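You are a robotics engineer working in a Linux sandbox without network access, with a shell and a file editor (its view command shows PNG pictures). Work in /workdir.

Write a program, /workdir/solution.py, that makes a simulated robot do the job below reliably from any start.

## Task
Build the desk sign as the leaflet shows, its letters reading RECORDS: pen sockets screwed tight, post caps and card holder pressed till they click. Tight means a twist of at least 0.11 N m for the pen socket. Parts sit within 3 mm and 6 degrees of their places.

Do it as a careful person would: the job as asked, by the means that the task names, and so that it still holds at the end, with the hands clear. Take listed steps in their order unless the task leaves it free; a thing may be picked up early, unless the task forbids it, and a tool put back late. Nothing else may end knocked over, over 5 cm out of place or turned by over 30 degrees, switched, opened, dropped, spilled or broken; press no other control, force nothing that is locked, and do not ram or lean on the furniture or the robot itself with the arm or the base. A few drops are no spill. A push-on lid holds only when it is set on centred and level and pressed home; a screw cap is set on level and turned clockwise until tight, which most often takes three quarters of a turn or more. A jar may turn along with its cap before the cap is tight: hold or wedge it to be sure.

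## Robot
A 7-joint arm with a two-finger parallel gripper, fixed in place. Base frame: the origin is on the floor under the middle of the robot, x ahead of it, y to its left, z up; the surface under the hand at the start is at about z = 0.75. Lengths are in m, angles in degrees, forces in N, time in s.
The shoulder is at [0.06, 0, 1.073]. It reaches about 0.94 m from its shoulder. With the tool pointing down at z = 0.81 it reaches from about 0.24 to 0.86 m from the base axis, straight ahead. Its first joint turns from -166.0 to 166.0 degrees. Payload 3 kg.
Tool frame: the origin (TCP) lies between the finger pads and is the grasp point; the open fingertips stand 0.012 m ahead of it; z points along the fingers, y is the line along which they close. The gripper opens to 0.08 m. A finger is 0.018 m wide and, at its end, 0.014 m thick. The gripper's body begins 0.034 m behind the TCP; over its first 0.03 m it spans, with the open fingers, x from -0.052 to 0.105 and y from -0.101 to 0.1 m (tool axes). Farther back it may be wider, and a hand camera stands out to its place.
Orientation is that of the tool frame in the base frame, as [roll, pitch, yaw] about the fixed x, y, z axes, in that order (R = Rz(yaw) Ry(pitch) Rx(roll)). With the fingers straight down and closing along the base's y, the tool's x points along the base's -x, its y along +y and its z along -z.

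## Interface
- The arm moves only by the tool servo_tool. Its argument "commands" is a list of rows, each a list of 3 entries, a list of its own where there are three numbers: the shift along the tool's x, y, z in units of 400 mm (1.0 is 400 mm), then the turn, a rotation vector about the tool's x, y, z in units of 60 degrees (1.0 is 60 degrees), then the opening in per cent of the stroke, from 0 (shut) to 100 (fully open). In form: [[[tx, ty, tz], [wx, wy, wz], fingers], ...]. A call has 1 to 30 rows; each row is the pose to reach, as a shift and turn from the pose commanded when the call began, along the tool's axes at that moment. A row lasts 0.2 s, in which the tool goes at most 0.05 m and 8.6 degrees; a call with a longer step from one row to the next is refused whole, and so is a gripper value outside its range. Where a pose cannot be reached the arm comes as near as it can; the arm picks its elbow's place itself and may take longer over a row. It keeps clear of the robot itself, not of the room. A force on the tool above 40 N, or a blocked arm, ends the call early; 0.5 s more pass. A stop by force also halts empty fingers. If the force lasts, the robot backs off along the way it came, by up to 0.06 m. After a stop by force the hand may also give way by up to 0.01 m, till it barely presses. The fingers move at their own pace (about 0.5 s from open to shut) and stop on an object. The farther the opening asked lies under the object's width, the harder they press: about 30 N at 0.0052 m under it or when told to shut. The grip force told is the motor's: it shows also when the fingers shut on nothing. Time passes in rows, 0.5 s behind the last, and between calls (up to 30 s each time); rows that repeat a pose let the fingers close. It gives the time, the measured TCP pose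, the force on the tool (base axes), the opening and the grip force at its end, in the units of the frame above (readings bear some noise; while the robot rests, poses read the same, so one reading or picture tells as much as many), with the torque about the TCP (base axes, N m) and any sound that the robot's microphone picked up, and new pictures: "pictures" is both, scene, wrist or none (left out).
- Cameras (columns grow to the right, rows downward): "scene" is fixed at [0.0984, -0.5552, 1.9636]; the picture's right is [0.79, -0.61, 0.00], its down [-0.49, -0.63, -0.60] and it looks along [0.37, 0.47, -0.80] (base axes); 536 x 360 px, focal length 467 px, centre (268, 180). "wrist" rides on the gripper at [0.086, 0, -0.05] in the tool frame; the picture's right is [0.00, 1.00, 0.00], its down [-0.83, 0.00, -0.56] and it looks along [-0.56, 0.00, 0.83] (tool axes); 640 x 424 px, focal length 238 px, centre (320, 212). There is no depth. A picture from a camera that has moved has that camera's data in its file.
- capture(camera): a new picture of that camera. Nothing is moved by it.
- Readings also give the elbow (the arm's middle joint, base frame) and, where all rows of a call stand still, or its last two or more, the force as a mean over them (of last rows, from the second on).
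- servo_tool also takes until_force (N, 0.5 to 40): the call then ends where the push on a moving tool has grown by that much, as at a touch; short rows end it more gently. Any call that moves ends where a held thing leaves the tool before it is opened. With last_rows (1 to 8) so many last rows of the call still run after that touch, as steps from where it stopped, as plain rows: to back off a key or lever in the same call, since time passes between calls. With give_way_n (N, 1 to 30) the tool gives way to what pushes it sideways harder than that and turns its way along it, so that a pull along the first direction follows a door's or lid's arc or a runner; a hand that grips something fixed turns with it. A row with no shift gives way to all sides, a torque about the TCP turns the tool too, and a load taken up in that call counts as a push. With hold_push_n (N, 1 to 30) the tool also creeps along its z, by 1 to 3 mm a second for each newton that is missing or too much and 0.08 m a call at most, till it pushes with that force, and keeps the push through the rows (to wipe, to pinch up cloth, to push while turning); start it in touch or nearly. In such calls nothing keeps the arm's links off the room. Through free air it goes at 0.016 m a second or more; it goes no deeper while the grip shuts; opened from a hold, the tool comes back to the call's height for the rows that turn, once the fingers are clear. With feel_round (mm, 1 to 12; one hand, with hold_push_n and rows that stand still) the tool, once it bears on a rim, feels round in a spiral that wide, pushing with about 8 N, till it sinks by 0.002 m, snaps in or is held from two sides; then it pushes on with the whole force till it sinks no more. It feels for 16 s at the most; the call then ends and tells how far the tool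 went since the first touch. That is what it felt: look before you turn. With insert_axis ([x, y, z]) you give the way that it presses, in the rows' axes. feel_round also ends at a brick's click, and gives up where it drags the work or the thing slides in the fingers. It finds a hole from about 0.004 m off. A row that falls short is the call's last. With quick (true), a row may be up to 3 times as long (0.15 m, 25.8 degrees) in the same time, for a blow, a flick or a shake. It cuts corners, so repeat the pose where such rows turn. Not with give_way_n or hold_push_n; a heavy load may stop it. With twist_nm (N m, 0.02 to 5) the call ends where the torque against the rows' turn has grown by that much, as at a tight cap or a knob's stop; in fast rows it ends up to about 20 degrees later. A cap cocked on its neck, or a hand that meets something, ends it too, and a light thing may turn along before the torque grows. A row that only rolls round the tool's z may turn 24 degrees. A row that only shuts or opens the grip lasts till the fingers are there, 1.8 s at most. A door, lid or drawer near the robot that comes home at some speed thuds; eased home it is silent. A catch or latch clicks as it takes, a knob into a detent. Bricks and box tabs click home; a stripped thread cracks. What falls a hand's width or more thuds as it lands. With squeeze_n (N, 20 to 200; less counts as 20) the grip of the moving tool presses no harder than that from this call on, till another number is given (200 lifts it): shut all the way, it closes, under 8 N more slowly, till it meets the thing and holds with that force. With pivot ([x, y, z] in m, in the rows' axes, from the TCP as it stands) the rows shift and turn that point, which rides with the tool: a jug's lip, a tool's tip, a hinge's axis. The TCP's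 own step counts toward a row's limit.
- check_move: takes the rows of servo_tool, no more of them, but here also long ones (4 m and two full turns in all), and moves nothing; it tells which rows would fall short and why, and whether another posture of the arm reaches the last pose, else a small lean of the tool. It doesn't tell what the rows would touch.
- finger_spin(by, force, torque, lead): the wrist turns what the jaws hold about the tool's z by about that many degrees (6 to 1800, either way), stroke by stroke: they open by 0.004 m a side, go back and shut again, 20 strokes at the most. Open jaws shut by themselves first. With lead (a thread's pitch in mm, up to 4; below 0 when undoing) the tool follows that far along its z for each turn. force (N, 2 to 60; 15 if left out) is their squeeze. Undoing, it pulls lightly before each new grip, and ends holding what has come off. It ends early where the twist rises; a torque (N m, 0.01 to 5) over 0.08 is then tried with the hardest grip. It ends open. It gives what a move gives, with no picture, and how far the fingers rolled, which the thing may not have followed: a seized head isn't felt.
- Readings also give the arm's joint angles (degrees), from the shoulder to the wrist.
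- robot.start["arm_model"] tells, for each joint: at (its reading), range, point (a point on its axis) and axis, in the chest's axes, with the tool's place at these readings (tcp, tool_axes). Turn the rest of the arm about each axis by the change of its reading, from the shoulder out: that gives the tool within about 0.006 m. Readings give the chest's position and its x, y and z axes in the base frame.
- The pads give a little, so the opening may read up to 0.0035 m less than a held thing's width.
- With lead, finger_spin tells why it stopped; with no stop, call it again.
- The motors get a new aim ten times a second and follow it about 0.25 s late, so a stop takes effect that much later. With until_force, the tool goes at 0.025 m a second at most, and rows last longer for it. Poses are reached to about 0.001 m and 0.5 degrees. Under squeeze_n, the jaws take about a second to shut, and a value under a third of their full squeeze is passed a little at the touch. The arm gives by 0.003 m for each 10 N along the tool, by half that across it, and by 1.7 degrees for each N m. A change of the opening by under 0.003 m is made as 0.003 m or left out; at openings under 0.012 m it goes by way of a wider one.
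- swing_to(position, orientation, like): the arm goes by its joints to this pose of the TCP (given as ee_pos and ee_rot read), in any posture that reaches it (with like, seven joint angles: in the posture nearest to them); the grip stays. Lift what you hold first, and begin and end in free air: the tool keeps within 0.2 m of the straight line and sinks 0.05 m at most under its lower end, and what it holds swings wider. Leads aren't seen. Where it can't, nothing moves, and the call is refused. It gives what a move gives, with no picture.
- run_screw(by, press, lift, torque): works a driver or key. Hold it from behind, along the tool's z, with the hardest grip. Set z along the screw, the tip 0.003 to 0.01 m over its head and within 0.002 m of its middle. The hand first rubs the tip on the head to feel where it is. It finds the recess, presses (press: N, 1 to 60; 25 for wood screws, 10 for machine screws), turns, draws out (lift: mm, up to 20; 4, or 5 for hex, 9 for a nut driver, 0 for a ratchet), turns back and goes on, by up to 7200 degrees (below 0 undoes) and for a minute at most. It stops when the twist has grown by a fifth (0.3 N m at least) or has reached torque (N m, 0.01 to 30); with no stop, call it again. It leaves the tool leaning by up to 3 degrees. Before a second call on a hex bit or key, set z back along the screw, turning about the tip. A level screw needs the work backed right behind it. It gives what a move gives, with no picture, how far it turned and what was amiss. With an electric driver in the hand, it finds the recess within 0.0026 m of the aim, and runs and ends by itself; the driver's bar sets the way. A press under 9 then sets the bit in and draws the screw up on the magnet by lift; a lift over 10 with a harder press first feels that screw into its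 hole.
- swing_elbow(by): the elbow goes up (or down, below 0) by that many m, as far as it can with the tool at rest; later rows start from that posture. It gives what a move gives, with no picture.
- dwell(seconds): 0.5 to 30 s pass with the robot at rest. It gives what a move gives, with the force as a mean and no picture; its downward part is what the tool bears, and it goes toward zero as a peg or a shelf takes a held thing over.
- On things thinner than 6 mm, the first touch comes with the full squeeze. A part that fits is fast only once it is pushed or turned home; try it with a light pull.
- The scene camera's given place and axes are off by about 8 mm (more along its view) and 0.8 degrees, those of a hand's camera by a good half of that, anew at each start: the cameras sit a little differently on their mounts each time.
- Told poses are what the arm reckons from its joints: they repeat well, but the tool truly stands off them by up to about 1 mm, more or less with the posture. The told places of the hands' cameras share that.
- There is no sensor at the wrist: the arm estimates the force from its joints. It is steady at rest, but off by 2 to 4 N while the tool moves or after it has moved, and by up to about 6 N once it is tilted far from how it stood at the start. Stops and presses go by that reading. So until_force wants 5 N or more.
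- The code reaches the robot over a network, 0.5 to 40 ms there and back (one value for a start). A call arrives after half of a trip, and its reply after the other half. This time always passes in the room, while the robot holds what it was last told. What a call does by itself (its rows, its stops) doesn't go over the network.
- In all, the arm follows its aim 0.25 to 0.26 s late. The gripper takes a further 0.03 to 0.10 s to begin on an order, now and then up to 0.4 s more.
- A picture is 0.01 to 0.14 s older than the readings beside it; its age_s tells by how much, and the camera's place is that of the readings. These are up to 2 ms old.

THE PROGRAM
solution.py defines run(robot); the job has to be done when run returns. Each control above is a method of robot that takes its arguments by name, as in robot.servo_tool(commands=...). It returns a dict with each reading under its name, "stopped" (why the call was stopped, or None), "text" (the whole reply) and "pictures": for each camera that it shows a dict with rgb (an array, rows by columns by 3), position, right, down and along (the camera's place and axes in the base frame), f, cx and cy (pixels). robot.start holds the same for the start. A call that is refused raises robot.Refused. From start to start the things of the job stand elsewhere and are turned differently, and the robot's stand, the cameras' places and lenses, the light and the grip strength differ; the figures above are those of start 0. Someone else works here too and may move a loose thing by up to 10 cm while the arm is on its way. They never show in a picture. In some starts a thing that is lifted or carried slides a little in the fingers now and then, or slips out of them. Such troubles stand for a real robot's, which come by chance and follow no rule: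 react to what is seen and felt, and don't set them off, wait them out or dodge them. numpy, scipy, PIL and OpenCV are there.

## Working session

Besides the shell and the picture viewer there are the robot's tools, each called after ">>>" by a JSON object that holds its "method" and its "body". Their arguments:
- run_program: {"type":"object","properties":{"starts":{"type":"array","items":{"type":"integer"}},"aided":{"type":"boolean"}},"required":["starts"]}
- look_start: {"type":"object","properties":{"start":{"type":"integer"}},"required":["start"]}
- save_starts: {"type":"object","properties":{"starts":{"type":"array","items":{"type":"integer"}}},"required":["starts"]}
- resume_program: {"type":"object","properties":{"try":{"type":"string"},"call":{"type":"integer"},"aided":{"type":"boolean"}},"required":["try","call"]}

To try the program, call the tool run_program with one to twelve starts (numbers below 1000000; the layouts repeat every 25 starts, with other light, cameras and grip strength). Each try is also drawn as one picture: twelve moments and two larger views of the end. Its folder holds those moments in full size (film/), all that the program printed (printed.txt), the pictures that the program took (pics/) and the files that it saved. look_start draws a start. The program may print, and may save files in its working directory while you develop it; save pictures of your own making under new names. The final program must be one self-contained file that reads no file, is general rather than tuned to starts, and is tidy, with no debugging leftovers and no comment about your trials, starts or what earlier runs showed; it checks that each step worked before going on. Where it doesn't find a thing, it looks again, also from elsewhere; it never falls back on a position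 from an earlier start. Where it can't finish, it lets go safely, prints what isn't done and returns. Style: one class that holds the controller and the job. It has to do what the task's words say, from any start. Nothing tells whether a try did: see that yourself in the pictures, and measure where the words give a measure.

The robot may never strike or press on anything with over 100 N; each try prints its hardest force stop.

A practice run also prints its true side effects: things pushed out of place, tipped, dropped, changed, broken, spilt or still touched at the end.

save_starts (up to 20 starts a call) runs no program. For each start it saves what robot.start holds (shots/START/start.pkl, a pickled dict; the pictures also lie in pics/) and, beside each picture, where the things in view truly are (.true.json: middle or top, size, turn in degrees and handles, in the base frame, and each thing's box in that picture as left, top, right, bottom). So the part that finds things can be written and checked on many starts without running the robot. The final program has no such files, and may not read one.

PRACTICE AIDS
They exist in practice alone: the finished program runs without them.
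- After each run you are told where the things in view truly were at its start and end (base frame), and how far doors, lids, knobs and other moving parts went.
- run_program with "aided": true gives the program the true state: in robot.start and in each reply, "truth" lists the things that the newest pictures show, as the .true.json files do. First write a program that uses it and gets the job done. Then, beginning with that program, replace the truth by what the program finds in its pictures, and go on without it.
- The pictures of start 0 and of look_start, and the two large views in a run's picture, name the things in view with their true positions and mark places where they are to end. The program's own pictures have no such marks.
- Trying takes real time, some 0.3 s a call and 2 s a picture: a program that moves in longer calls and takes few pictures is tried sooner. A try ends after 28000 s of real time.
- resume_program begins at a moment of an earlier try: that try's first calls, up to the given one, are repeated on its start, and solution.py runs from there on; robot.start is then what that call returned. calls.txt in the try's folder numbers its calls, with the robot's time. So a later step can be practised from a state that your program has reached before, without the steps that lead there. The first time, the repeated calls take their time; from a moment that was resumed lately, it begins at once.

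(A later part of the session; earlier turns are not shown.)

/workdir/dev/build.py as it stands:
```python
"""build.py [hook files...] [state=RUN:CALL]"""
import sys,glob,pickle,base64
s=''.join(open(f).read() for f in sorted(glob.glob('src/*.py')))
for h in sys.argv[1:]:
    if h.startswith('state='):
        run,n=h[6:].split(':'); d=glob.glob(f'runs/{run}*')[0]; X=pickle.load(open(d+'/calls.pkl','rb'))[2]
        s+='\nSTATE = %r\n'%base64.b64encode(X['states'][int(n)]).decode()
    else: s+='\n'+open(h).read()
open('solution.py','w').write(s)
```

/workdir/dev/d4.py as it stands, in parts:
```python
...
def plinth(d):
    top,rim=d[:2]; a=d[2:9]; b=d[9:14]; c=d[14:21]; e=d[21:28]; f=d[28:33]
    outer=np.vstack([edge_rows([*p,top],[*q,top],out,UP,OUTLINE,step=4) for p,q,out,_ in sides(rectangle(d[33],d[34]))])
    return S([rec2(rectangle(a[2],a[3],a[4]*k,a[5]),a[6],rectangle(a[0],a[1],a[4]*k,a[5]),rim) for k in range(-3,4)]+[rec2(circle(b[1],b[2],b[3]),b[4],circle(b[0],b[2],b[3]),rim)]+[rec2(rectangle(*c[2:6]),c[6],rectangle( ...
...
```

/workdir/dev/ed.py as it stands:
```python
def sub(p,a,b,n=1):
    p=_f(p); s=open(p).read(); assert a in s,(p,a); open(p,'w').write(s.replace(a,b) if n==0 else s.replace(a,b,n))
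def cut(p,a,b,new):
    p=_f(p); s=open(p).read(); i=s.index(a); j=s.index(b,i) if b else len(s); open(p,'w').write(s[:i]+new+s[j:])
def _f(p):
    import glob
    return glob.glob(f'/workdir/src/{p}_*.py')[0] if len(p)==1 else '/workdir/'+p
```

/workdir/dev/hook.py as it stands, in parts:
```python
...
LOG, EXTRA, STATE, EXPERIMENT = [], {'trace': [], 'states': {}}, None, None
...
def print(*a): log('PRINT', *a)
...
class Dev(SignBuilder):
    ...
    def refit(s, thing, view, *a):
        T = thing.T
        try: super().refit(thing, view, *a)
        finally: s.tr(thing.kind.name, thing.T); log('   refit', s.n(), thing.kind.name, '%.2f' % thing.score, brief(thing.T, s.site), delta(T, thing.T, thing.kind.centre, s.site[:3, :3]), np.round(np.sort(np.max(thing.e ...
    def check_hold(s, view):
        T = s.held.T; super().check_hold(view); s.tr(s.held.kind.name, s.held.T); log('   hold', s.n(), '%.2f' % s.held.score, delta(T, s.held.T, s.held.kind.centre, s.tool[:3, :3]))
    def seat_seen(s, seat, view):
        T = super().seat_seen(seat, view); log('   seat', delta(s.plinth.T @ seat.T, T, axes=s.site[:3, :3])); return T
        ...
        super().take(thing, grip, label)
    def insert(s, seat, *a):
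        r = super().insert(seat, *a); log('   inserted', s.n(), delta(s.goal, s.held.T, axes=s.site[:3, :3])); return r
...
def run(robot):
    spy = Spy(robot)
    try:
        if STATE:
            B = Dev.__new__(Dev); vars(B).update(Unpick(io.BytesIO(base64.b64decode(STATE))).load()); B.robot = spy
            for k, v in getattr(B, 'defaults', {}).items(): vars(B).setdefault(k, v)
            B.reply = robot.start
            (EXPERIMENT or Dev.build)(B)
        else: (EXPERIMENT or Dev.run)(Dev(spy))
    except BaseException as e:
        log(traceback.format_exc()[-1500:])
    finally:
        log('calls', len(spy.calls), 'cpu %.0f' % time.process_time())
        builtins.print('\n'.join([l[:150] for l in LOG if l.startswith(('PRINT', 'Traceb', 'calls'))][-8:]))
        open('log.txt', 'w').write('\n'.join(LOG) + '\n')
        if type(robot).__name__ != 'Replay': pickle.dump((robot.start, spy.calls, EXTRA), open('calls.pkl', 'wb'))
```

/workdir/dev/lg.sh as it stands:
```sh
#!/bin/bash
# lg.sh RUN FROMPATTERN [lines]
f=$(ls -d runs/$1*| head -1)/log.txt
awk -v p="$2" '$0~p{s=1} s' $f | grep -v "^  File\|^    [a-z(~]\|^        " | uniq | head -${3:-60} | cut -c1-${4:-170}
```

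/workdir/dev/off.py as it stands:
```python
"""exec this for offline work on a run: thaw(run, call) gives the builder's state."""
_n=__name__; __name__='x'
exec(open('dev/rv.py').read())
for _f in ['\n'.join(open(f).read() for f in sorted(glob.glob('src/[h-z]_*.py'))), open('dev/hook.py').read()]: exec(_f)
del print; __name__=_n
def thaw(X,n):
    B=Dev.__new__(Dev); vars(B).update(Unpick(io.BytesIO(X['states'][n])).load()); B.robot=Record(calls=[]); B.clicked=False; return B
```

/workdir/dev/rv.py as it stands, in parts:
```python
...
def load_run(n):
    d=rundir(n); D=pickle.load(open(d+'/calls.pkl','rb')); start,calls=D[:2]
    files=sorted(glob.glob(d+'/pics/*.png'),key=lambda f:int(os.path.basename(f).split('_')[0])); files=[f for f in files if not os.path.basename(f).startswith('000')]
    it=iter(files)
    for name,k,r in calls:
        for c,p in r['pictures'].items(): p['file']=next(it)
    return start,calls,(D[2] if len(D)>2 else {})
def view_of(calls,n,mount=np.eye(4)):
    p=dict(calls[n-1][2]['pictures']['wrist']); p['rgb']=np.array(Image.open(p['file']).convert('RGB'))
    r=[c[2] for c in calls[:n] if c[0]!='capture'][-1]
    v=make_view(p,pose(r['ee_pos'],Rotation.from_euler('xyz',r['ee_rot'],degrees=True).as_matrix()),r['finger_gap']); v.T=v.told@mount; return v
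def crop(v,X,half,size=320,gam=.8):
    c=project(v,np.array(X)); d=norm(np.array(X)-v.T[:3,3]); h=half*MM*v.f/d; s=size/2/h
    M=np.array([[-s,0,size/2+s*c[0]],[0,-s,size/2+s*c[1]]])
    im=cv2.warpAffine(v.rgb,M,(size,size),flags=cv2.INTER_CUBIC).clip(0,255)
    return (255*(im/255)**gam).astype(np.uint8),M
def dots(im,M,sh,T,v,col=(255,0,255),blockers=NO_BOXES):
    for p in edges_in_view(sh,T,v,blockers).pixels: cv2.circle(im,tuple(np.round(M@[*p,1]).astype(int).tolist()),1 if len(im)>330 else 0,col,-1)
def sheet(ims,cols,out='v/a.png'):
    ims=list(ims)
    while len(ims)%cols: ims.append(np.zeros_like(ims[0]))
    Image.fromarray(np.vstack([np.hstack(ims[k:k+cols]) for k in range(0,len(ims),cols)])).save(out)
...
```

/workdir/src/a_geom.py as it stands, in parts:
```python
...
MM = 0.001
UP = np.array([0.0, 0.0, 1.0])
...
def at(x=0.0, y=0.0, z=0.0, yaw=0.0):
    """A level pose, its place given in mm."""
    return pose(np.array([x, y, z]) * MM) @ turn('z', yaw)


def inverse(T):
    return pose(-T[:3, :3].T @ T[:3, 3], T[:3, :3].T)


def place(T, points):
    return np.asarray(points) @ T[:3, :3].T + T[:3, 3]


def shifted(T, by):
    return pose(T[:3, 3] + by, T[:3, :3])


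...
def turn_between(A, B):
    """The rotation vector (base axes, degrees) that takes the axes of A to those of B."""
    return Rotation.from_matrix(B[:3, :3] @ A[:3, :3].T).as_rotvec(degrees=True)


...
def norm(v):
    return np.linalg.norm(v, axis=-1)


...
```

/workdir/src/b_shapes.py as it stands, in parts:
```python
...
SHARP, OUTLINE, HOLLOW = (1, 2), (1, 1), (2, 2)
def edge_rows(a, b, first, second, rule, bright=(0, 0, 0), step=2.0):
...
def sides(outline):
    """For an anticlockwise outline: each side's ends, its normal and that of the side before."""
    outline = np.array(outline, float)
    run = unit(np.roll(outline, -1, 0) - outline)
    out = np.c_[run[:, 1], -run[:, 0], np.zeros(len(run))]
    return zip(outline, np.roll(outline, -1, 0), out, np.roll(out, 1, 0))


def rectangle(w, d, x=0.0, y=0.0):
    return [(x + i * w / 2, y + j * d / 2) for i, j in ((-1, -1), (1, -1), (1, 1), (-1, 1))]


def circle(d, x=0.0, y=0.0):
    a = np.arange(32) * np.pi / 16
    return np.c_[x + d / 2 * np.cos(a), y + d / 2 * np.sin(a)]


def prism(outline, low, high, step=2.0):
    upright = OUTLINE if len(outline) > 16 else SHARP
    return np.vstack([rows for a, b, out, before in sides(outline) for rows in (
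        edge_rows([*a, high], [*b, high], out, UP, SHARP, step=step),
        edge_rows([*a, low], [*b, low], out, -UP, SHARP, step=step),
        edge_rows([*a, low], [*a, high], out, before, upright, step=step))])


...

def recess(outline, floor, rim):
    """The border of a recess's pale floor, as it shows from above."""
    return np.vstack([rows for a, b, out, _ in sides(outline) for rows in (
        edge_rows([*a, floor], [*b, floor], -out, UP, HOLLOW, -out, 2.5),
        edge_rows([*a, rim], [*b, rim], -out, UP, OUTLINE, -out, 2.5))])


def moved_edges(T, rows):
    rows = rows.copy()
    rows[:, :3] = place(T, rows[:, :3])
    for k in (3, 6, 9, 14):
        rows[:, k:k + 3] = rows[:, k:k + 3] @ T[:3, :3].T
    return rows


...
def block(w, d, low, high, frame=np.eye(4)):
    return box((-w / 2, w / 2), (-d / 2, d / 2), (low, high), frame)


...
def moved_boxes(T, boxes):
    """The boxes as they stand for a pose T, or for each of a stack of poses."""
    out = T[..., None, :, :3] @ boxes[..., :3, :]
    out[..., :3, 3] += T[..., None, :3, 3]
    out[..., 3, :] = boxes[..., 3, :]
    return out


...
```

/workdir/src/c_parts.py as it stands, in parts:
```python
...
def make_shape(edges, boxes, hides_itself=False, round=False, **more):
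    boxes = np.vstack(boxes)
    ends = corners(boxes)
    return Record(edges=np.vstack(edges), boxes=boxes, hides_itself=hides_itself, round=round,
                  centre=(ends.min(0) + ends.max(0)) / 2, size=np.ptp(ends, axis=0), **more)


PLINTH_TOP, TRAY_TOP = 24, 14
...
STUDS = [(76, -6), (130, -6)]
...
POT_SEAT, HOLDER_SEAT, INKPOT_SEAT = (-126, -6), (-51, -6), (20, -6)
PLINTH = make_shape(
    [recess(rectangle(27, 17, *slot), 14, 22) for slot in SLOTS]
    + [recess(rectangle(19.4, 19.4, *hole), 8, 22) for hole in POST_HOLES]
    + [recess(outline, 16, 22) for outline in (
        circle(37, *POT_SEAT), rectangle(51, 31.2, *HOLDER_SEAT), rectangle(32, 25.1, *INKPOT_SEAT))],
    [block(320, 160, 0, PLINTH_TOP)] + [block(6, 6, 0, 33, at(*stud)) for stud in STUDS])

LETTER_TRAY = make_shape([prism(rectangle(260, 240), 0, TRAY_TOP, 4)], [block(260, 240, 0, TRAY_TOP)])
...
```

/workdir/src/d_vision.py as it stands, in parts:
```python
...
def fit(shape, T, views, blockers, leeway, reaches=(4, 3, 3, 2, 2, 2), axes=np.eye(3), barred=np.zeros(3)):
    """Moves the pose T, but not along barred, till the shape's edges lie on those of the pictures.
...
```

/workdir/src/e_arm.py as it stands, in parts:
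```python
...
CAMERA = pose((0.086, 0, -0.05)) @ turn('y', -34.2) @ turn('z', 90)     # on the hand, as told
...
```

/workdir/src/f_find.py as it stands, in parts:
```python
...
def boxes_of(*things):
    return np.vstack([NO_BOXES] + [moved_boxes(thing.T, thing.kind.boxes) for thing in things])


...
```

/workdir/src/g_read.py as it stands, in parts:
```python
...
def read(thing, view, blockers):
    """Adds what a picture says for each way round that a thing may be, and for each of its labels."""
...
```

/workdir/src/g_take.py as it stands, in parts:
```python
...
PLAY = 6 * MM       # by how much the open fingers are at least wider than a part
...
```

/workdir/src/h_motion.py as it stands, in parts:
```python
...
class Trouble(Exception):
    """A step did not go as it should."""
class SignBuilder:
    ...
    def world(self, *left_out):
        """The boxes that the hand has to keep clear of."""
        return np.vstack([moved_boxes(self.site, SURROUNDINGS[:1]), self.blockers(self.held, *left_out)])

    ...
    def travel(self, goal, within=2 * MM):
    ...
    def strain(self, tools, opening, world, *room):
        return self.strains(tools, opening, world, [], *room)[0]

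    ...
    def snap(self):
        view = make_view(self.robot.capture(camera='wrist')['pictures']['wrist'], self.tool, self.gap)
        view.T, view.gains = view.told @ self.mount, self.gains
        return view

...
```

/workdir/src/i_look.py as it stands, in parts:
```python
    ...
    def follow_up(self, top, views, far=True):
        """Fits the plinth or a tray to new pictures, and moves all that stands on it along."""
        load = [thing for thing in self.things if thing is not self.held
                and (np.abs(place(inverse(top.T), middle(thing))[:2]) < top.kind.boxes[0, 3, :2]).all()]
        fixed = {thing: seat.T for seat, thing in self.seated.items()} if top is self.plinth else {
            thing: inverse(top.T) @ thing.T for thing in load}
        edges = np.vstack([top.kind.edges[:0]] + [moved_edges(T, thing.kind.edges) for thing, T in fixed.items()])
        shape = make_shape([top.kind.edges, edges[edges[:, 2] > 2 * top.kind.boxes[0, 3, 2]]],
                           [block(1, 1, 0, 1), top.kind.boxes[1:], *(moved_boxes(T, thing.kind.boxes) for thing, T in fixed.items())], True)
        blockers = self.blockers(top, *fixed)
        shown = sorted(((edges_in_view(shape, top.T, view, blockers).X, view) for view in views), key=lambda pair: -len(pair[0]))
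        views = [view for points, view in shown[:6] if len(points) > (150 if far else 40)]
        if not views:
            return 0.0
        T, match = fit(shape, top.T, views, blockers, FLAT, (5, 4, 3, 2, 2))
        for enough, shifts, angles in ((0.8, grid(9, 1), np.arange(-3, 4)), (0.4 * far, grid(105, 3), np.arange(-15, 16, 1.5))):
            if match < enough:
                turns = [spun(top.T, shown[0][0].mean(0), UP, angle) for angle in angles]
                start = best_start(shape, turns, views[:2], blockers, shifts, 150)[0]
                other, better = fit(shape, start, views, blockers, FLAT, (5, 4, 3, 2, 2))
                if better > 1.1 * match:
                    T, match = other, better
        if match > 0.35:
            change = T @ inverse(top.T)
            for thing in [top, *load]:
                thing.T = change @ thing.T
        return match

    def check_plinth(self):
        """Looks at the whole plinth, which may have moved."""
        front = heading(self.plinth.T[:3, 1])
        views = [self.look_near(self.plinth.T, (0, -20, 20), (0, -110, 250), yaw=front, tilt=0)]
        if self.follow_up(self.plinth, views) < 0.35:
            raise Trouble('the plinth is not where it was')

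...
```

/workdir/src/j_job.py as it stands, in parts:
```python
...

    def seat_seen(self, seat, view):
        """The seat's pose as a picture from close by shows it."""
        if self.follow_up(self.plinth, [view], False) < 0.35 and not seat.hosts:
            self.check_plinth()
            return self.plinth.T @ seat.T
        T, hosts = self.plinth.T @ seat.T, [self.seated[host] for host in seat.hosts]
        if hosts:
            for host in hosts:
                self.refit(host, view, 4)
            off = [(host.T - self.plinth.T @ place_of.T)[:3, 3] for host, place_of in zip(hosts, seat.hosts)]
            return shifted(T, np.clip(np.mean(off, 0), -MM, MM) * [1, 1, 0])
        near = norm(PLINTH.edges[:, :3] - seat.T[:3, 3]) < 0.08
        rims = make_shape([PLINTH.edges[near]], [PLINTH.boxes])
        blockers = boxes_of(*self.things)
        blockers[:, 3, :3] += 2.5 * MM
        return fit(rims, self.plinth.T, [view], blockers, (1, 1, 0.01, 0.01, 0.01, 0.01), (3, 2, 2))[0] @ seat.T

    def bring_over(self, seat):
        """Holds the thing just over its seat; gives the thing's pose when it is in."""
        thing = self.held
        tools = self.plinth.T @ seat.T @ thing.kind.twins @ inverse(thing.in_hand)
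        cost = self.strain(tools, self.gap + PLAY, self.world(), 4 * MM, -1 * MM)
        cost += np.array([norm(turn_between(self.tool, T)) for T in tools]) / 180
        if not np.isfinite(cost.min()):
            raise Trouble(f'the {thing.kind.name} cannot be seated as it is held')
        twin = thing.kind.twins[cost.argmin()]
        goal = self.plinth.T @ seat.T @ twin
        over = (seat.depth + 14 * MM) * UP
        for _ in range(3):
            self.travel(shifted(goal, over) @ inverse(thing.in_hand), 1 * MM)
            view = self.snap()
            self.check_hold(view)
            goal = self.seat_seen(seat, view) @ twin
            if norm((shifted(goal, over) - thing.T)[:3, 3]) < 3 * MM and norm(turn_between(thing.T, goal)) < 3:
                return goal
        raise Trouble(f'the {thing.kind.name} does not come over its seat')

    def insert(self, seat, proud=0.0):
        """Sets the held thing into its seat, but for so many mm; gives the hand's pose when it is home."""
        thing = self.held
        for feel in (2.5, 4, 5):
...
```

View /workdir/v/a.png

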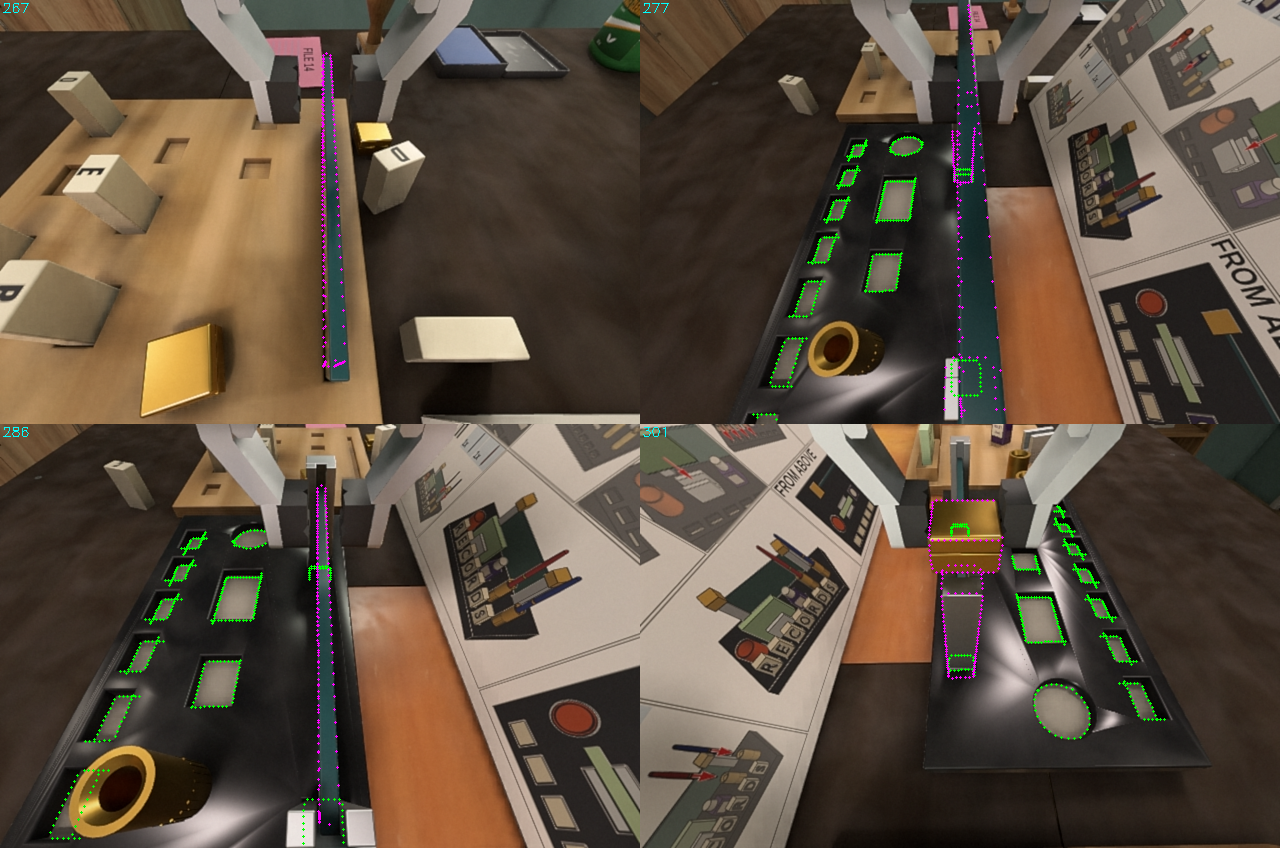

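```bash
cd /workdir && rm v/a.png; python dev/rv.py 015_start1 full=1 182
```

```text
(no output)
```

View /workdir/v/a.png

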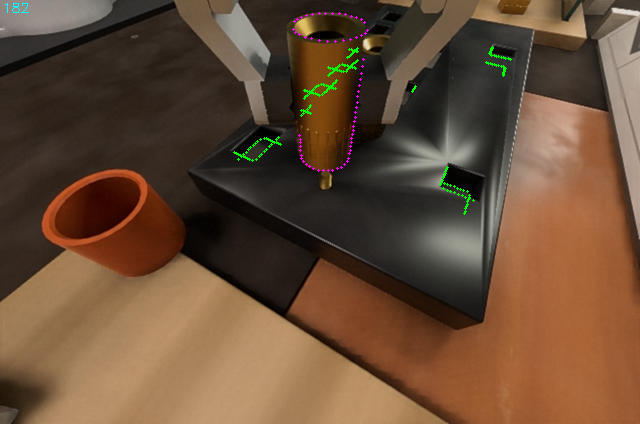

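```bash
cd /workdir && cat > /tmp/e.py <<'EOF'
exec(open('dev/ed.py').read())
cut('b','def recess(','def moved_edges','''def recess(outline, floor, rim):
    """The border of a recess's pale floor, as it shows from steeply enough above."""
    rows = []
    for a, b, out, _ in sides(outline):
        slope = (rim - floor) / np.ptp(np.array(outline) @ out[:2])
        rows += [edge_rows([*a, floor], [*b, floor], -out, UP + slope * out, HOLLOW, -out, 2.5),
                 edge_rows([*a, rim], [*b, rim], -out, UP - slope * out, OUTLINE, -out, 2.5)]
    return np.vstack(rows)


''')
sub('c','''        circle(37, *POT_SEAT), rectangle(51, 31.2, *HOLDER_SEAT), rectangle(32, 25.1, *INKPOT_SEAT))],
''','''        circle(37, *POT_SEAT), rectangle(51, 31.2, *HOLDER_SEAT), rectangle(32, 25.1, *INKPOT_SEAT))]
    + [moved_edges(at(*stud), prism(circle(5), PLINTH_TOP, 33)) for stud in STUDS],
''')
EOF
python /tmp/e.py; cat > /tmp/t.py <<'EOF'
exec(open('dev/off.py').read())
start,calls,X=load_run('015_start1'); B=thaw(X,178); ims=[]
for n in (97,182,215):
    v=view_of(calls,n,X['mount']) if calls[n-1][0]=='capture' else view_of(calls,n+1,X['mount'])
    B=thaw(X,{97:94,182:178,215:212}[n]); B.held.T=v.tool@B.held.in_hand
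    B.follow_up(B.plinth,[v],False); print(LOG[-1])
    P=place(B.plinth.T,np.array([*STUDS[n>100],28])*MM)
    im,M=crop(v,P,14,400); dots(im,M,PLINTH,B.plinth.T,v,(0,255,0)); ims.append(im)
sheet(ims,3)
EOF
rm v/a.png; python /tmp/t.py
```

```text
   follow #0 plinth 0.46 [0.8 -0.2 0.0 | -0.0 0.0 0.0]
   follow #0 plinth 0.36 [0.8 -0.2 -0.0 | -0.0 -0.0 0.2]
   follow #0 plinth 0.36 [0.4 -0.5 0.0 | -0.0 0.0 0.2]
```

View /workdir/v/a.png

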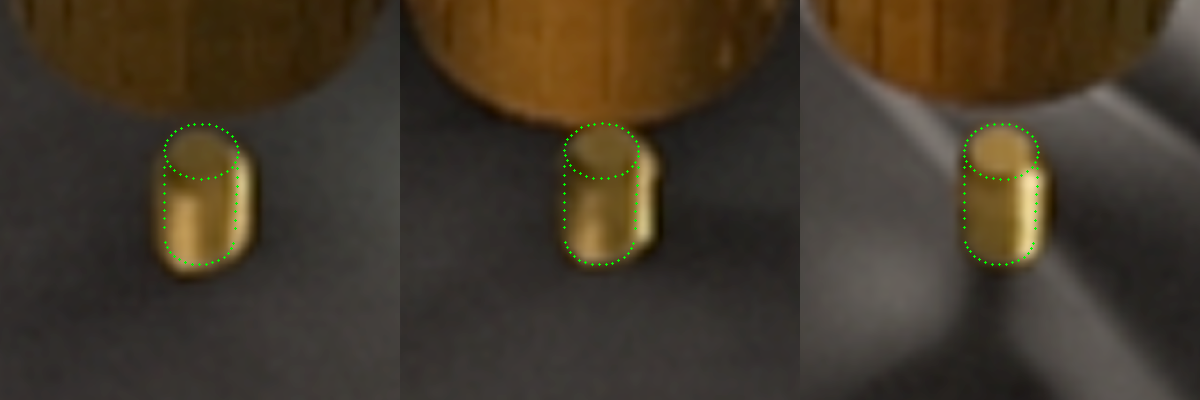

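```bash
cd /workdir && cat > /tmp/e.py <<'EOF'
exec(open('dev/ed.py').read())
sub('c','''prism(circle(5), PLINTH_TOP, 33))''','''prism(circle(6.2), PLINTH_TOP, 32.3)[::2])''')
cut('j','    def seat_seen(','    def insert(','''    def seat_seen(self, seat, view):
        """The seat's pose as a picture from close by shows it."""
        T, hosts = self.plinth.T @ seat.T, [self.seated[host] for host in seat.hosts]
        if hosts:
            for host in hosts:
                self.refit(host, view, 4)
            off = [(host.T - self.plinth.T @ place_of.T)[:3, 3] for host, place_of in zip(hosts, seat.hosts)]
            return shifted(T, np.clip(np.mean(off, 0), -MM, MM) * [1, 1, 0])
        near = norm(PLINTH.edges[:, :3] - seat.T[:3, 3]) < 0.06
        rims = make_shape([PLINTH.edges[near]], [PLINTH.boxes])
        blockers = boxes_of(*self.things)
        blockers[:, 3, :3] += 1.5 * MM
        return fit(rims, self.plinth.T, [view], blockers, (1, 1, 0.01, 0.01, 0.01, 0.01), (3, 2, 2))[0] @ seat.T

    def bring_over(self, seat):
        """Holds the thing just over its seat; gives the thing's pose when it is in."""
        thing, checked = self.held, False
        tools = self.plinth.T @ seat.T @ thing.kind.twins @ inverse(thing.in_hand)
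        cost = self.strain(tools, self.gap + PLAY, self.world(), 4 * MM, -1 * MM)
        cost += np.array([norm(turn_between(self.tool, T)) for T in tools]) / 240
        cost += norm(((tools @ CAMERA) - self.plinth.T)[:, :2, 3]) / 0.1
        if not np.isfinite(cost.min()):
            raise Trouble(f'the {thing.kind.name} cannot be seated as it is held')
        twin = thing.kind.twins[cost.argmin()]
        goal = self.plinth.T @ seat.T @ twin
        over = (seat.depth + 14 * MM) * UP
        for _ in range(4):
            self.travel(shifted(goal, over) @ inverse(thing.in_hand), 1 * MM)
            view = self.snap()
            self.check_hold(view)
            if self.follow_up(self.plinth, [view], False) < 0.3 and not checked:
                self.check_plinth()
                goal, checked = self.plinth.T @ seat.T @ twin, True
                continue
            goal = self.seat_seen(seat, view) @ twin
            if norm((shifted(goal, over) - thing.T)[:3, 3]) < 3 * MM and norm(turn_between(thing.T, goal)) < 3:
                return goal
        raise Trouble(f'the {thing.kind.name} does not come over its seat')

''')
sub('i','        if match > 0.35:\n            change','        if match > 0.3:\n            change')
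EOF
python /tmp/e.py; python /tmp/t.py; python dev/build.py dev/hook.py state=015_start1:263; sed -i "s/vars(B).setdefault(k, v)/vars(B).setdefault(k, v)/" dev/hook.py
```

```text
   follow #0 plinth 0.43 [0.6 -0.2 0.0 | -0.0 0.0 0.1]
   follow #0 plinth 0.35 [0.8 -0.3 -0.0 | -0.0 -0.0 0.4]
   follow #0 plinth 0.35 [0.1 -0.7 0.0 | -0.0 0.0 0.0]
```

>>> {"method": "resume_program", "body": {"try": "015_start1", "call": 263}}

```text
start 1: the program ran to its end; ended at 1062 s after 311 calls; force stops 0; side effects: none; picture: runs/016_start1/film.png
truly, at the start (base frame, m): sign plinth middle [0.585, 0.01, 0.766], turned -90.0 degrees; letter block middle [0.759, 0.263, 0.763], turned 0.0 degrees; letter block middle [0.58, 0.335, 0.78], turned -90.0 degrees; letter block middle [0.426, 0.234, 0.772], turned 160.0 degrees; letter block middle [0.515, 0.425, 0.78], turned -90.0 degrees; letter block middle [0.58, 0.275, 0.78], turned -90.0 degrees; letter block middle [0.741, 0.355, 0.772], turned -154.0 degrees; letter block middle [0.515, 0.305, 0.78], turned -90.0 degrees; grooved post middle [0.648, 0.43, 0.802], turned -90.0 degrees; grooved post middle [0.648, 0.375, 0.802], turned -90.0 degrees; name plate middle [0.7, 0.335, 0.788], turned -90.0 degrees; red desk pen middle [0.684, -0.413, 0.834], turned -90.0 degrees; blue desk pen middle [0.685, -0.353, 0.834], turned -90.0 degrees; clip pot middle [0.514, -0.189, 0.781], turned -147.0 degrees; card pack middle [0.685, -0.25, 0.794], turned -90.0 degrees; violet inkpot middle [0.563, -0.347, 0.791], turned -48.0 degrees
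truly, at the end (base frame, m): sign plinth middle [0.583, 0.01, 0.766], turned -91.0 degrees; letter block middle [0.545, 0.043, 0.787], turned -7.0 degrees; letter block middle [0.579, 0.335, 0.78], turned -90.0 degrees; letter block middle [0.426, 0.234, 0.772], turned 160.0 degrees; letter block middle [0.515, 0.425, 0.78], turned -90.0 degrees; letter block middle [0.422, -0.176, 0.758], turned 158.0 degrees; letter block middle [0.741, 0.355, 0.772], turned -154.0 degrees; letter block middle [0.514, 0.305, 0.78], turned -90.0 degrees; grooved post middle [0.642, 0.099, 0.802], turned -91.0 degrees; grooved post middle [0.64, -0.081, 0.802], turned 89.0 degrees; name plate middle [0.641, 0.009, 0.804], turned -90.0 degrees; red desk pen middle [0.684, -0.413, 0.834], turned -90.0 degrees; blue desk pen middle [0.685, -0.353, 0.834], turned -90.0 degrees; clip pot middle [0.578, 0.136, 0.783], turned -147.0 degrees; card pack middle [0.577, 0.063, 0.804], turned 89.0 degrees; violet inkpot middle [0.577, -0.01, 0.793], turned -91.0 degrees
PRINT the plinth is not where it was
PRINT the plinth is not where it was
PRINT the plinth is not where it was
PRINT there is no room to take the letter
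PRINT there is no room to take the letter
PRINT there is no room to take the letter
Traceback (most recent call last):
  File "solution.py", line 1894, in run
    (EXPERIMENT or Dev.build)(B)
    ~~~~~~~~~~~~~~~~~~~~~~~~~^^^
  File "s
calls 311 cpu 23
```

```bash
cd /workdir; dev/lg.sh 016 "STEP" 230 | grep -v "until_for=9\|OVER" | sed 's/servo_ //; s/ 0.0 / 0 /g; s/-0.0/0/g'
```

```text
STEP #0 name plate  
  TAKE #0 name plate None (-324.1 114.8 8.0 | 0 0.0 0.1) tool (-303.1 114.8 42.0 | -180.0 0 0.1) open 11 cost 0.3 home cpu 1
   refit #4 name plate 0.73 (-324.2 115.4 8.0 | 0 0.0 -0.2) [-0.1 0.6 0 | 0 0 -0.3] [0. 0.]
   refit #7 name plate 0.65 (-323.5 116.2 8.0 | 0 0.0 -0.7) [0.7 0.8 0 | 0 0.0 -0.5] [0. 0.]
   hold #13 0.47 [-0.4 1.1 -0.2 | -1.2 -0.3 -0.2]
   follow #13 plinth 0.66 [-0.3 -0.2 0 | 0 0.0 -0.1]
   refit #13 post 0.70 (-87.4 57.3 9.0 | 0.2 0.1 -1.1) [0.0 0 0.0 | 0 0.0 0] [6.1 0. ]
   refit #13 post 0.69 (91.4 55.1 8.8 | 0.1 -0.1 179.6) [0.5 0 0 | 0 0.0 1.1] [ 8.1 -0.1]
   seat [0.5 -0.1 0 | 0 0 0]
     #16 until_for=7 z 89.8 F [-1.0, 1.1, 0.7] gap 5.0  
     #17 until_for=7 z 58.0 F [-0.1, -0.7, 2.0] gap 5.0 row 23: touch 
   inserted #17 [-0.2 0.4 0.3 | 0.1 0 0.2]
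   follow #20 plinth 0.58 [-0.1 0.2 0 | 0 0 0.1]
   refit #20 name plate 0.78 (1.0 57.4 24.3 | 0.1 0 -0.6) [-0.6 0.5 0 | 0 0 -0.2] [0. 0.]
   misfit 0.32
STEP #20 post cap  
   refit #23 post cap 0.82 (-242.6 53.9 14.0 | 0 0.0 106.8) [-0.3 0.3 0 | 0 0.0 1.4] [ 0. -1.]
  TAKE #23 post cap   (-242.6 53.9 14.0 | 0 0.0 106.8) tool (-242.6 53.9 33.0 | -180.0 0 -163.2) open 31 cost 1.3 home cpu 2
   refit #27 post cap 0.86 (-242.9 54.0 14.0 | 0 0.0 107.1) [-0.3 0 0.0 | 0 0.0 0.3] [ 0.  -1.7]
   refit #30 post cap 0.74 (-243.0 53.9 14.0 | 0 0.0 106.0) [-0.1 0 0 | 0 0 -1.2] [ 0.  -2.3]
   hold #35 0.78 [0.1 0.3 0.5 | 0.3 -1.6 -0.1]
   follow #35 plinth 0.73 [-0.8 0.2 0 | 0 0 0.1]
   refit #35 post 0.83 (-89.2 56.4 9.0 | 0.2 0.1 -0.5) [-0.7 -1.2 0 | 0 0 0.5] [6.6 0. ]
   seat [-0.1 -1.0 0 | 0 0 0.0]
     #38 until_for=7 z 109.0 F [0.5, 0.1, 1.3] gap 25.5 row 10: touch 
   inserted #38 [0.0 0.6 1.1 | 0.1 0.1 -0.3]
     #39 hold_push=30 z 104.8 F [-1.7, 0.4, 28.7] gap 25.5  {'heard': 'snap'}
   follow #43 plinth 0.66 [0.4 -0.1 0 | 0 0 0.1]
   refit #43 post cap 0.56 (-88.6 59.4 85.0 | -0.8 -0.1 179.2) [0.3 1.8 0 | 0 0 0.0] [ 0.  -3.6]
   misfit 1.16
STEP #43 post cap  
  TAKE #43 post cap   (-405.2 154.7 0 | 0 0.0 95.3) tool (-405.2 154.7 19.0 | 180.0 0 -84.7) open 31 cost 2.4 home cpu 3
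   refit #46 post cap 0.72 (-405.5 154.8 0 | 0 0.0 95.1) [-0.3 0 0.0 | 0 0.0 -0.2] [ 0.  -1.5]
   refit #49 post cap 0.71 (-405.4 154.6 0 | 0 0.0 95.5) [0.1 -0.1 0 | 0 0.0 0.3] [ 0.  -2.3]
   hold #55 0.85 [0.1 0.3 0.6 | 0.1 0.4 -0.1]
   follow #55 plinth 0.55 [0.6 -0.7 0 | 0 0.0 -0.2]
   refit #55 post 0.78 (91.1 53.5 8.8 | 0.1 -0.1 179.6) [-0.2 -1.4 0 | 0 0 -0.1] [ 8.6 -0.1]
   seat [0.2 -1.0 0 | 0 0 0.0]
     #58 until_for=7 z 109.7 F [0.7, 0.6, 7.5] gap 25.5  
   inserted #58 [0.3 0.6 1.5 | -0.1 0 0.1]
     #59 hold_push=30 z 108.1 F [-2.4, 1.2, 28.5] gap 25.5  {'heard': 'snap'}
   follow #63 plinth 0.49 [0.0 -0.1 0 | 0 0.0 0]
   refit #63 post cap 0.71 (91.7 54.6 88.0 | 0 -0.2 88.9) [-0.2 -1.0 0 | 0 0 -0.4] [ 0.  -3.5]
   misfit 0.23
STEP #63 card holder  
  TAKE #63 card holder None (287.8 -74.2 14.0 | 0 0.0 110.4) tool (287.8 -74.2 39.0 | -180.0 0 -159.6) open 56 cost 2.9 home cpu 4
   refit #66 card holder 0.42 (287.6 -74.7 14.0 | 0 0.0 110.5) [-0.2 -0.5 0 | 0 0.0 0.1] 
   refit #69 card holder 0.35 (287.3 -75.4 14.0 | 0 0.0 111.1) [-0.3 -0.7 0 | 0 0 0.6] 
   hold #76 0.83 [-3.9 0.2 1.4 | 0.3 -0.1 0.1]
   follow #76 plinth 0.39 [-0.1 0.8 0 | 0 0 0.4]
   seat [0.0 0 0.0 | 0 0 0.0]
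   hold #78 0.77 [-0.1 0.1 -0.1 | 0.2 -1.3 0.1]
   follow #78 plinth 0.44 [0.2 -0.3 0 | 0 0 -0.1]
   seat [0.0 0 0.0 | 0 0 0]
     #81 until_for=7 z 47.1 F [-0.4, 0.5, 2.3] gap 49.8 row 8: touch 
     #82 hold_push=10 feel_roun=2.5 z 42.0 F [-0.7, -1.2, 1.6] gap 49.8 row 3: it sank and bears again, or is held from two sides {'the tool went since the first t
     #83 until_for=7 z 41.9 F [-1.8, -1.6, 5.9] gap 49.8  
   inserted #83 [-1.3 -1.2 -0.2 | -1.2 -0.2 -0.1]
     #84 hold_push=30 z 40.9 F [-11.6, -2.7, 30.7] gap 49.8  {'heard': 'snap'}
   follow #88 plinth 0.45 [0 0.1 0 | 0 0.0 -0.3]
   refit #88 card holder 0.97 (-51.3 -8.1 14.8 | -1.1 -0.2 -0.3) [-0.1 0.1 0 | 0 0 0.5] 
   misfit 0.64
STEP #88 inkpot  
  TAKE #88 inkpot None (357.0 -22.2 14.0 | 0 0 -137.4) tool (357.0 -22.2 54.0 | 180.0 0 -47.4) open 36 cost 1.6 home cpu 5
   refit #91 inkpot 0.83 (357.0 -23.1 14.0 | 0 0 -137.7) [0.0 -0.9 0 | 0 0.0 -0.3] 
   refit #94 inkpot 0.56 (357.5 -23.3 14.0 | 0 0 -138.9) [0.4 -0.2 0 | 0 0 -1.2] 
   hold #100 0.49 [0.1 0 0.2 | 0.7 -0.1 -0.2]
   follow #100 plinth 0.56 [-0.6 -0.3 0 | 0 0 0.1]
   seat [0 0.2 0 | 0 0 0.0]
     #103 until_for=7 z 61.4 F [0.0, 0.1, 1.4] gap 30.2 row 9: touch 
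     #104 hold_push=10 feel_roun=2.5 z 56.0 F [0.5, 0.0, 1.8] gap 30.2 row 3: it sank and bears again, or is held from two sides {'the tool went since the first to
     #105 until_for=7 z 56.0 F [-0.7, 0.0, 7.0] gap 30.2  
   inserted #105 [-0.2 -0.3 -0.3 | 1.3 -0.2 -0.6]
   follow #109 plinth 0.58 [0.0 -0.1 0 | 0 0 0]
   refit #109 inkpot 0.66 (20.2 -7.8 16.7 | -1.4 0.1 178.0) [0 0.3 0 | 0 0 -1.0] 
   misfit 0.35
STEP #109 clip pot  
  TAKE #109 clip pot   (198.2 -71.3 14.0 | 0 0.0 90.0) tool (198.2 -71.3 38.0 | 180.0 0 15.0) open 42 cost 0.7 home cpu 6
   refit #112 clip pot 0.82 (199.4 -71.6 14.0 | 0 0.0 90.0) [1.2 -0.3 0 | 0 0 0.0] [1.8 0. ]
   refit #115 clip pot 0.61 (199.8 -71.7 14.0 | 0 0.0 90.0) [0.4 -0.1 0 | 0 0.0 0.0] [1.9 0. ]
   hold #120 0.65 [-0.3 1.0 0.3 | -0.4 1.7 0.0]
   follow #120 plinth 0.56 [-0.3 0.5 0 | 0 0 0.1]
   seat [0.8 0.1 0 | 0 0 0]
     #123 until_for=7 z 40.5 F [-1.2, -0.5, 0.8] gap 34.3 row 10: touch 
   inserted #123 [0.1 -0.1 0.3 | -0.1 0 0.1]
   follow #126 plinth 0.51 [0.2 0.2 0 | 0 0 0.2]
   refit #126 clip pot 0.83 (-124.9 -6.8 16.3 | 0 0.1 89.9) [1.1 0.1 0 | 0 0.0 0] [2.1 0. ]
   misfit 0.69
STEP #126 card pack  
  TAKE #126 card pack   (259.5 99.6 18.0 | 0 0 0.2) tool (259.5 99.6 68.0 | -180.0 0 -179.8) open 18 cost 0.9 home cpu 7
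   refit #130 card pack 0.90 (260.6 99.4 18.0 | 0 0 0) [1.1 -0.2 0 | 0 0 -0.2] [0.9 0. ]
   refit #133 card pack 0.79 (260.4 99.6 18.0 | 0 0 0) [-0.2 0.1 0 | 0 0 0.0] [0.9 0. ]
   hold #139 0.92 [-0.4 1.4 0.6 | -0.4 -0.2 -0.2]
   follow #139 plinth 0.47 [0.0 -0.1 0 | 0 0 0]
   refit #139 card holder 0.59 (-52.6 -7.5 14.9 | -1.1 -0.2 -1.8) [0.8 1.0 0 | 0 0.0 -1.9] 
   seat [-0.4 -0.3 0 | 0 0 0]
     #142 until_for=7 z 77.9 F [-0.5, -1.7, 4.3] gap 11.5  
   inserted #142 [0.0 -0.4 -0.7 | 0.2 -0.1 0.3]
   follow #146 plinth 0.33 [-0.3 0.1 0 | 0 0 0.4]
   refit #146 card pack 0.47 (-55.2 -8.2 28.7 | -0.1 0.1 180.0) [0.9 0.5 0 | 0 0 -0.5] [0.9 0. ]
   misfit 0.23
STEP #146 letter R
  TAKE #146 letter R (-264.0 -4.8 8.0 | 0 0.0 -0.2) tool (-264.0 -4.8 45.0 | 180.0 0 -90.2) open 32 cost 0.7 home cpu 8
   refit #149 letter 0.83 (-264.8 -6.0 8.0 | 0 0.0 0.5) [-0.8 -1.2 0 | 0 0.0 0.7] [9.4 1.8]
   refit #152 letter 0.61 (-264.8 -6.2 8.0 | 0 0.0 -0.4) [0.0 -0.2 0 | 0 0 -0.9] [11.6  2.2]
   hold #158 0.84 [-0.2 0.6 -0.1 | 0.4 -2.6 0.0]
   follow #158 plinth 0.23 [0.0 0 0.0 | 0 0.0 0.0]
   follow #160 plinth 0.24 [0.0 0 0.0 | 0 0.0 0.0]
PRINT the plinth is not where it was
     #161  z 209.1 F [-0.7, -0.4, -0.5] gap 32.0  {'heard': 'thud'}
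   follow #169 plinth 0.20 [0.0 0 0.0 | 0 0.0 0.0]
   follow #169 tray 0.73 [-0.3 -1.6 0 | 0 0 -0.1]
   follow #169 tray 0.60 [-0.3 -0.3 0 | 0 0 0]
  SEEK #169 letter 1 -> 0
   refit #172 letter 0.90 (-252.7 151.8 13.0 | -151.6 -90.0 61.6) [0.2 -0.8 0 | 0 0 -0.1] [0.5 0. ]
   refit #174 letter 0.77 (-252.1 152.3 13.0 | -144.2 -90.0 53.9) [0.7 0.4 0 | 0 0.0 -0.2] [0.5 0. ]
   refit #178 letter 0.95 (-252.4 152.8 13.0 | 174.1 -90.0 96.1) [-0.6 0.6 0 | 0 0 0.5] [2.1 0. ]
  TAKE #178 letter R (-252.4 152.8 13.0 | 174.1 -90.0 96.1) tool (-252.5 159.8 25.0 | 180.0 0 90.2) open 22 cost 12.3 aside cpu 13
   refit #182 letter 0.92 (-252.1 152.9 13.0 | 170.8 -90.0 99.1) [0.5 0.1 0 | 0 0 -0.4] [3.6 0.4]
   refit #185 letter 0.73 (-252.0 153.5 13.0 | 110.2 -90.0 159.7) [0.1 0.6 0 | 0 0 0] [5.  0.9]
   hold #190 0.95 [-1.4 0 0.9 | -0.1 -0.5 -0.6]
     #192 until_for=6 z 25.2 F [-1.2, -0.7, 1.6] gap 15.5 row 12: touch 
   refit #195 letter 0.94 (-429.7 -238.7 13.0 | -129.1 -90.0 68.9) [-0.4 0.4 0 | 0 0 -0.1] [7.8 1.6]
  TAKE #195 letter R (-429.7 -238.7 13.0 | -129.1 -90.0 68.9) tool (-447.6 -207.4 23.4 | -180.0 30.0 119.8) open 22 cost 6.7 aside cpu 13
   refit #199 letter 0.92 (-429.9 -238.6 13.0 | -138.7 -90.0 78.4) [-0.1 0.1 0 | 0 0 -0.1] [9.  2.1]
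   refit #202 letter 0.80 (-427.2 -239.3 13.0 | -130.9 -90.0 73.2) [1.8 -1.2 0 | 0 0 2.6] [10.   2.4]
   hold #207 0.76 [-0.4 0.7 -0.4 | 0 0.1 0.1]
     #209 until_for=6 z 33.7 F [1.0, -0.5, -0.1] gap 16.0  
   refit #212 letter 1.00 (-440.2 -220.2 0 | 0 0 -119.8) [-0.1 0.1 0 | 0 0.0 0.3] [12.3  3.2]
  TAKE #212 letter R (-440.2 -220.2 0 | 0 0 -119.8) tool (-440.2 -220.2 37.0 | -180.0 0 150.2) open 32 cost 0.7 home cpu 14
   refit #215 letter 0.93 (-440.8 -220.0 0 | 0 0 -119.8) [-0.5 0.2 0 | 0 0 -0.1] [15.4  3.8]
   refit #218 letter 0.67 (-441.0 -219.8 0 | 0 0 -120.8) [-0.2 0.2 0 | 0 0 -1.0] [17.6  4.3]
   hold #225 0.88 [0.2 -0.2 0.6 | 0.1 -0.1 -0.1]
   follow #225 plinth 0.26 [0.0 0 0.0 | 0 0.0 0.0]
   follow #227 plinth 0.22 [0.0 0 0.0 | 0 0.0 0.0]
PRINT the plinth is not where it was
     #228  z 209.4 F [-1.2, -0.7, 0.5] gap 32.0  {'heard': 'thud'}
   follow #237 plinth 0.20 [0.0 0 0.0 | 0 0.0 0.0]
   follow #237 tray 0.77 [0 -0.2 0 | 0 0 0]
   follow #237 tray 0.60 [0.1 0 0 | 0 0 0.1]
  SEEK #237 letter 1 -> 0
   refit #240 letter 0.89 (-91.4 -111.0 13.0 | 17.7 -90.0 56.1) [-0.4 0.5 0 | 0 0 0.1] [0.7 0. ]
   refit #242 letter 0.88 (-92.4 -111.4 13.0 | -7.4 -90.0 81.5) [-0.8 -0.4 0 | 0 0 0.3] [ 0.7 -0.4]
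   refit #245 letter 0.96 (-91.5 -111.7 13.0 | 18.1 -90.0 56.0) [0.9 -0.3 0 | 0 0.0 -0.1] [ 2.2 -0.4]
  TAKE #245 letter R (-91.5 -111.7 13.0 | 18.1 -90.0 56.0) tool (-96.9 -130.9 20.7 | 180.0 -15.0 -105.9) open 22 cost 10.1 aside cpu 19
   refit #248 letter 0.91 (-91.9 -112.0 13.0 | 18.0 -90.0 56.1) [-0.4 -0.2 0 | 0 0 0.1] [ 3.1 -0.2]
   refit #251 letter 0.83 (-91.9 -112.4 13.0 | 19.0 -90.0 55.0) [-0.1 -0.5 0 | 0 0 -0.1] [5.1 0.1]
   hold #256 0.74 [-4.4 0.3 13.2 | -0.2 1.0 -0.9]
     #258 until_for=6 z 35.1 F [0.2, -0.5, 1.4] gap 15.0 row 9: touch 
   refit #261 letter 0.95 (-434.0 -197.5 13.0 | 11.7 -90.0 62.8) [0.8 1.0 0 | 0 0 -0.4] [7.2 0.5]
  TAKE #261 letter R (-434.0 -197.5 13.0 | 11.7 -90.0 62.8) tool (-443.6 -232.2 23.4 | 180.0 30.0 -105.5) open 22 cost 7.4 aside cpu 19
   refit #265 letter 0.85 (-434.1 -198.2 13.0 | 12.4 -90.0 62.0) [-0.1 -0.7 0 | 0 0 0] [8.4 0.9]
   refit #268 letter 0.53 (-437.6 -197.3 13.0 | 3.5 -90.0 75.0) [-2.0 0.5 0 | 0 0 4.1] [9.6 1.4]
   hold #273 0.55 [-0.3 1.4 0.6 | 0.2 0.2 -0.1]
     #275 until_for=6 z 40.6 F [1.0, 1.5, 2.2] gap 15.5 row 5: touch 
   refit #278 letter 1.00 (-440.2 -220.5 0 | 0 0.0 149.7) [0.2 -0.7 0 | 0 0.0 -0.2] [12.7  2.2]
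  TAKE #278 letter R (-440.2 -220.5 0 | 0 0.0 149.7) tool (-440.2 -220.5 37.0 | 180.0 0 59.7) open 32 cost 0.7 home cpu 19
   refit #281 letter 0.90 (-439.7 -219.4 0 | 0 0 149.8) [0.4 1.1 0 | 0 0 0.1] [15.7  2.8]
   refit #284 letter 0.71 (-439.8 -219.4 0 | 0 0 149.7) [0 -0.1 0 | 0 0 -0.1] [18.   3.2]
   hold #290 0.80 [0.3 0 0.9 | -0.1 0.1 0.0]
   follow #290 plinth 0.26 [0.0 0 0.0 | 0 0.0 0.0]
   follow #292 plinth 0.22 [0.0 0 0.0 | 0 0.0 0.0]
PRINT the plinth is not where it was
     #293  z 208.6 F [-0.1, -0.2, 1.5] gap 32.0  {'heard': 'thud, thud'}
   follow #301 plinth 0.24 [0.0 0 0.0 | 0 0.0 0.0]
   follow #301 tray 0.76 [0.0 0.1 0 | 0 0 0.0]
   follow #301 tray 0.57 [0.2 -0.1 0 | 0 0 -0.1]
  SEEK #301 letter 1 -> 0
   refit #305 letter 0.93 (-10.7 -37.8 37.0 | -57.2 -90.0 61.1) [-0.5 0.5 0 | 0 0 -0.2] [1.9 0.5]
PRINT there is no room to take the letter
Traceback (most recent call last):
<run_path>.Trouble: the letter is not in its place

calls 311 cpu 23
```

```bash
cd /workdir && cat > /tmp/t.py <<'EOF'
exec(open('dev/off.py').read())
start,calls,X=load_run('016'); ims=[]
print(sorted(X['states']))
import builtins
for n in (158,160):
    B=thaw(X,max(k for k in X['states'] if k<n)); v=view_of(calls,n,B.mount); B.held.T=v.tool@B.held.in_hand
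    fixed={t:s.T for s,t in B.seated.items()}; top=B.plinth
    edges = np.vstack([moved_edges(T, thing.kind.edges) for thing, T in fixed.items()])
    shape = make_shape([top.kind.edges, edges[edges[:, 2] > 2 * top.kind.boxes[0, 3, 2]]],[block(1, 1, 0, 1), top.kind.boxes[1:], *(moved_boxes(T, thing.kind.boxes) for thing, T in fixed.items())], True)
    im=np.ascontiguousarray(v.rgb[::-1,::-1]); M=np.array([[-1,0,639],[0,-1,423.]])
    dots(im,M,shape,top.T,v,(0,255,0),B.blockers(top,*fixed)); ims.append(im)
sheet(ims,2)
EOF
rm v/a.png; python /tmp/t.py
```

```text
[0, 10, 13, 20, 33, 35, 43, 52, 55, 63, 72, 78, 88, 97, 100, 109, 117, 120, 126, 135, 139, 146, 155, 221, 286]
```

View /workdir/v/a.png

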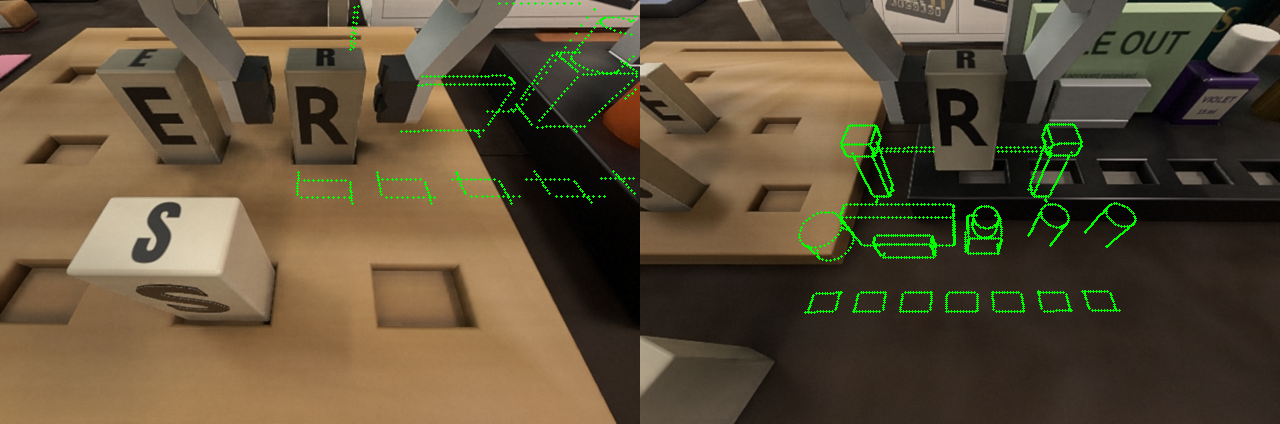

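```bash
cd /workdir && ls runs/016_start1/pics | head -4; python - <<'EOF'
exec(open('dev/ed.py').read())
sub('dev/rv.py',"    it=iter(files)\n","    it=iter(files[len(files)-sum(len(r['pictures']) for _,_,r in calls):])\n")
EOF
rm v/a.png; python /tmp/t.py
```

```text
299_wrist.json
299_wrist.png
303_wrist.json
303_wrist.png
[0, 10, 13, 20, 33, 35, 43, 52, 55, 63, 72, 78, 88, 97, 100, 109, 117, 120, 126, 135, 139, 146, 155, 221, 286]
```

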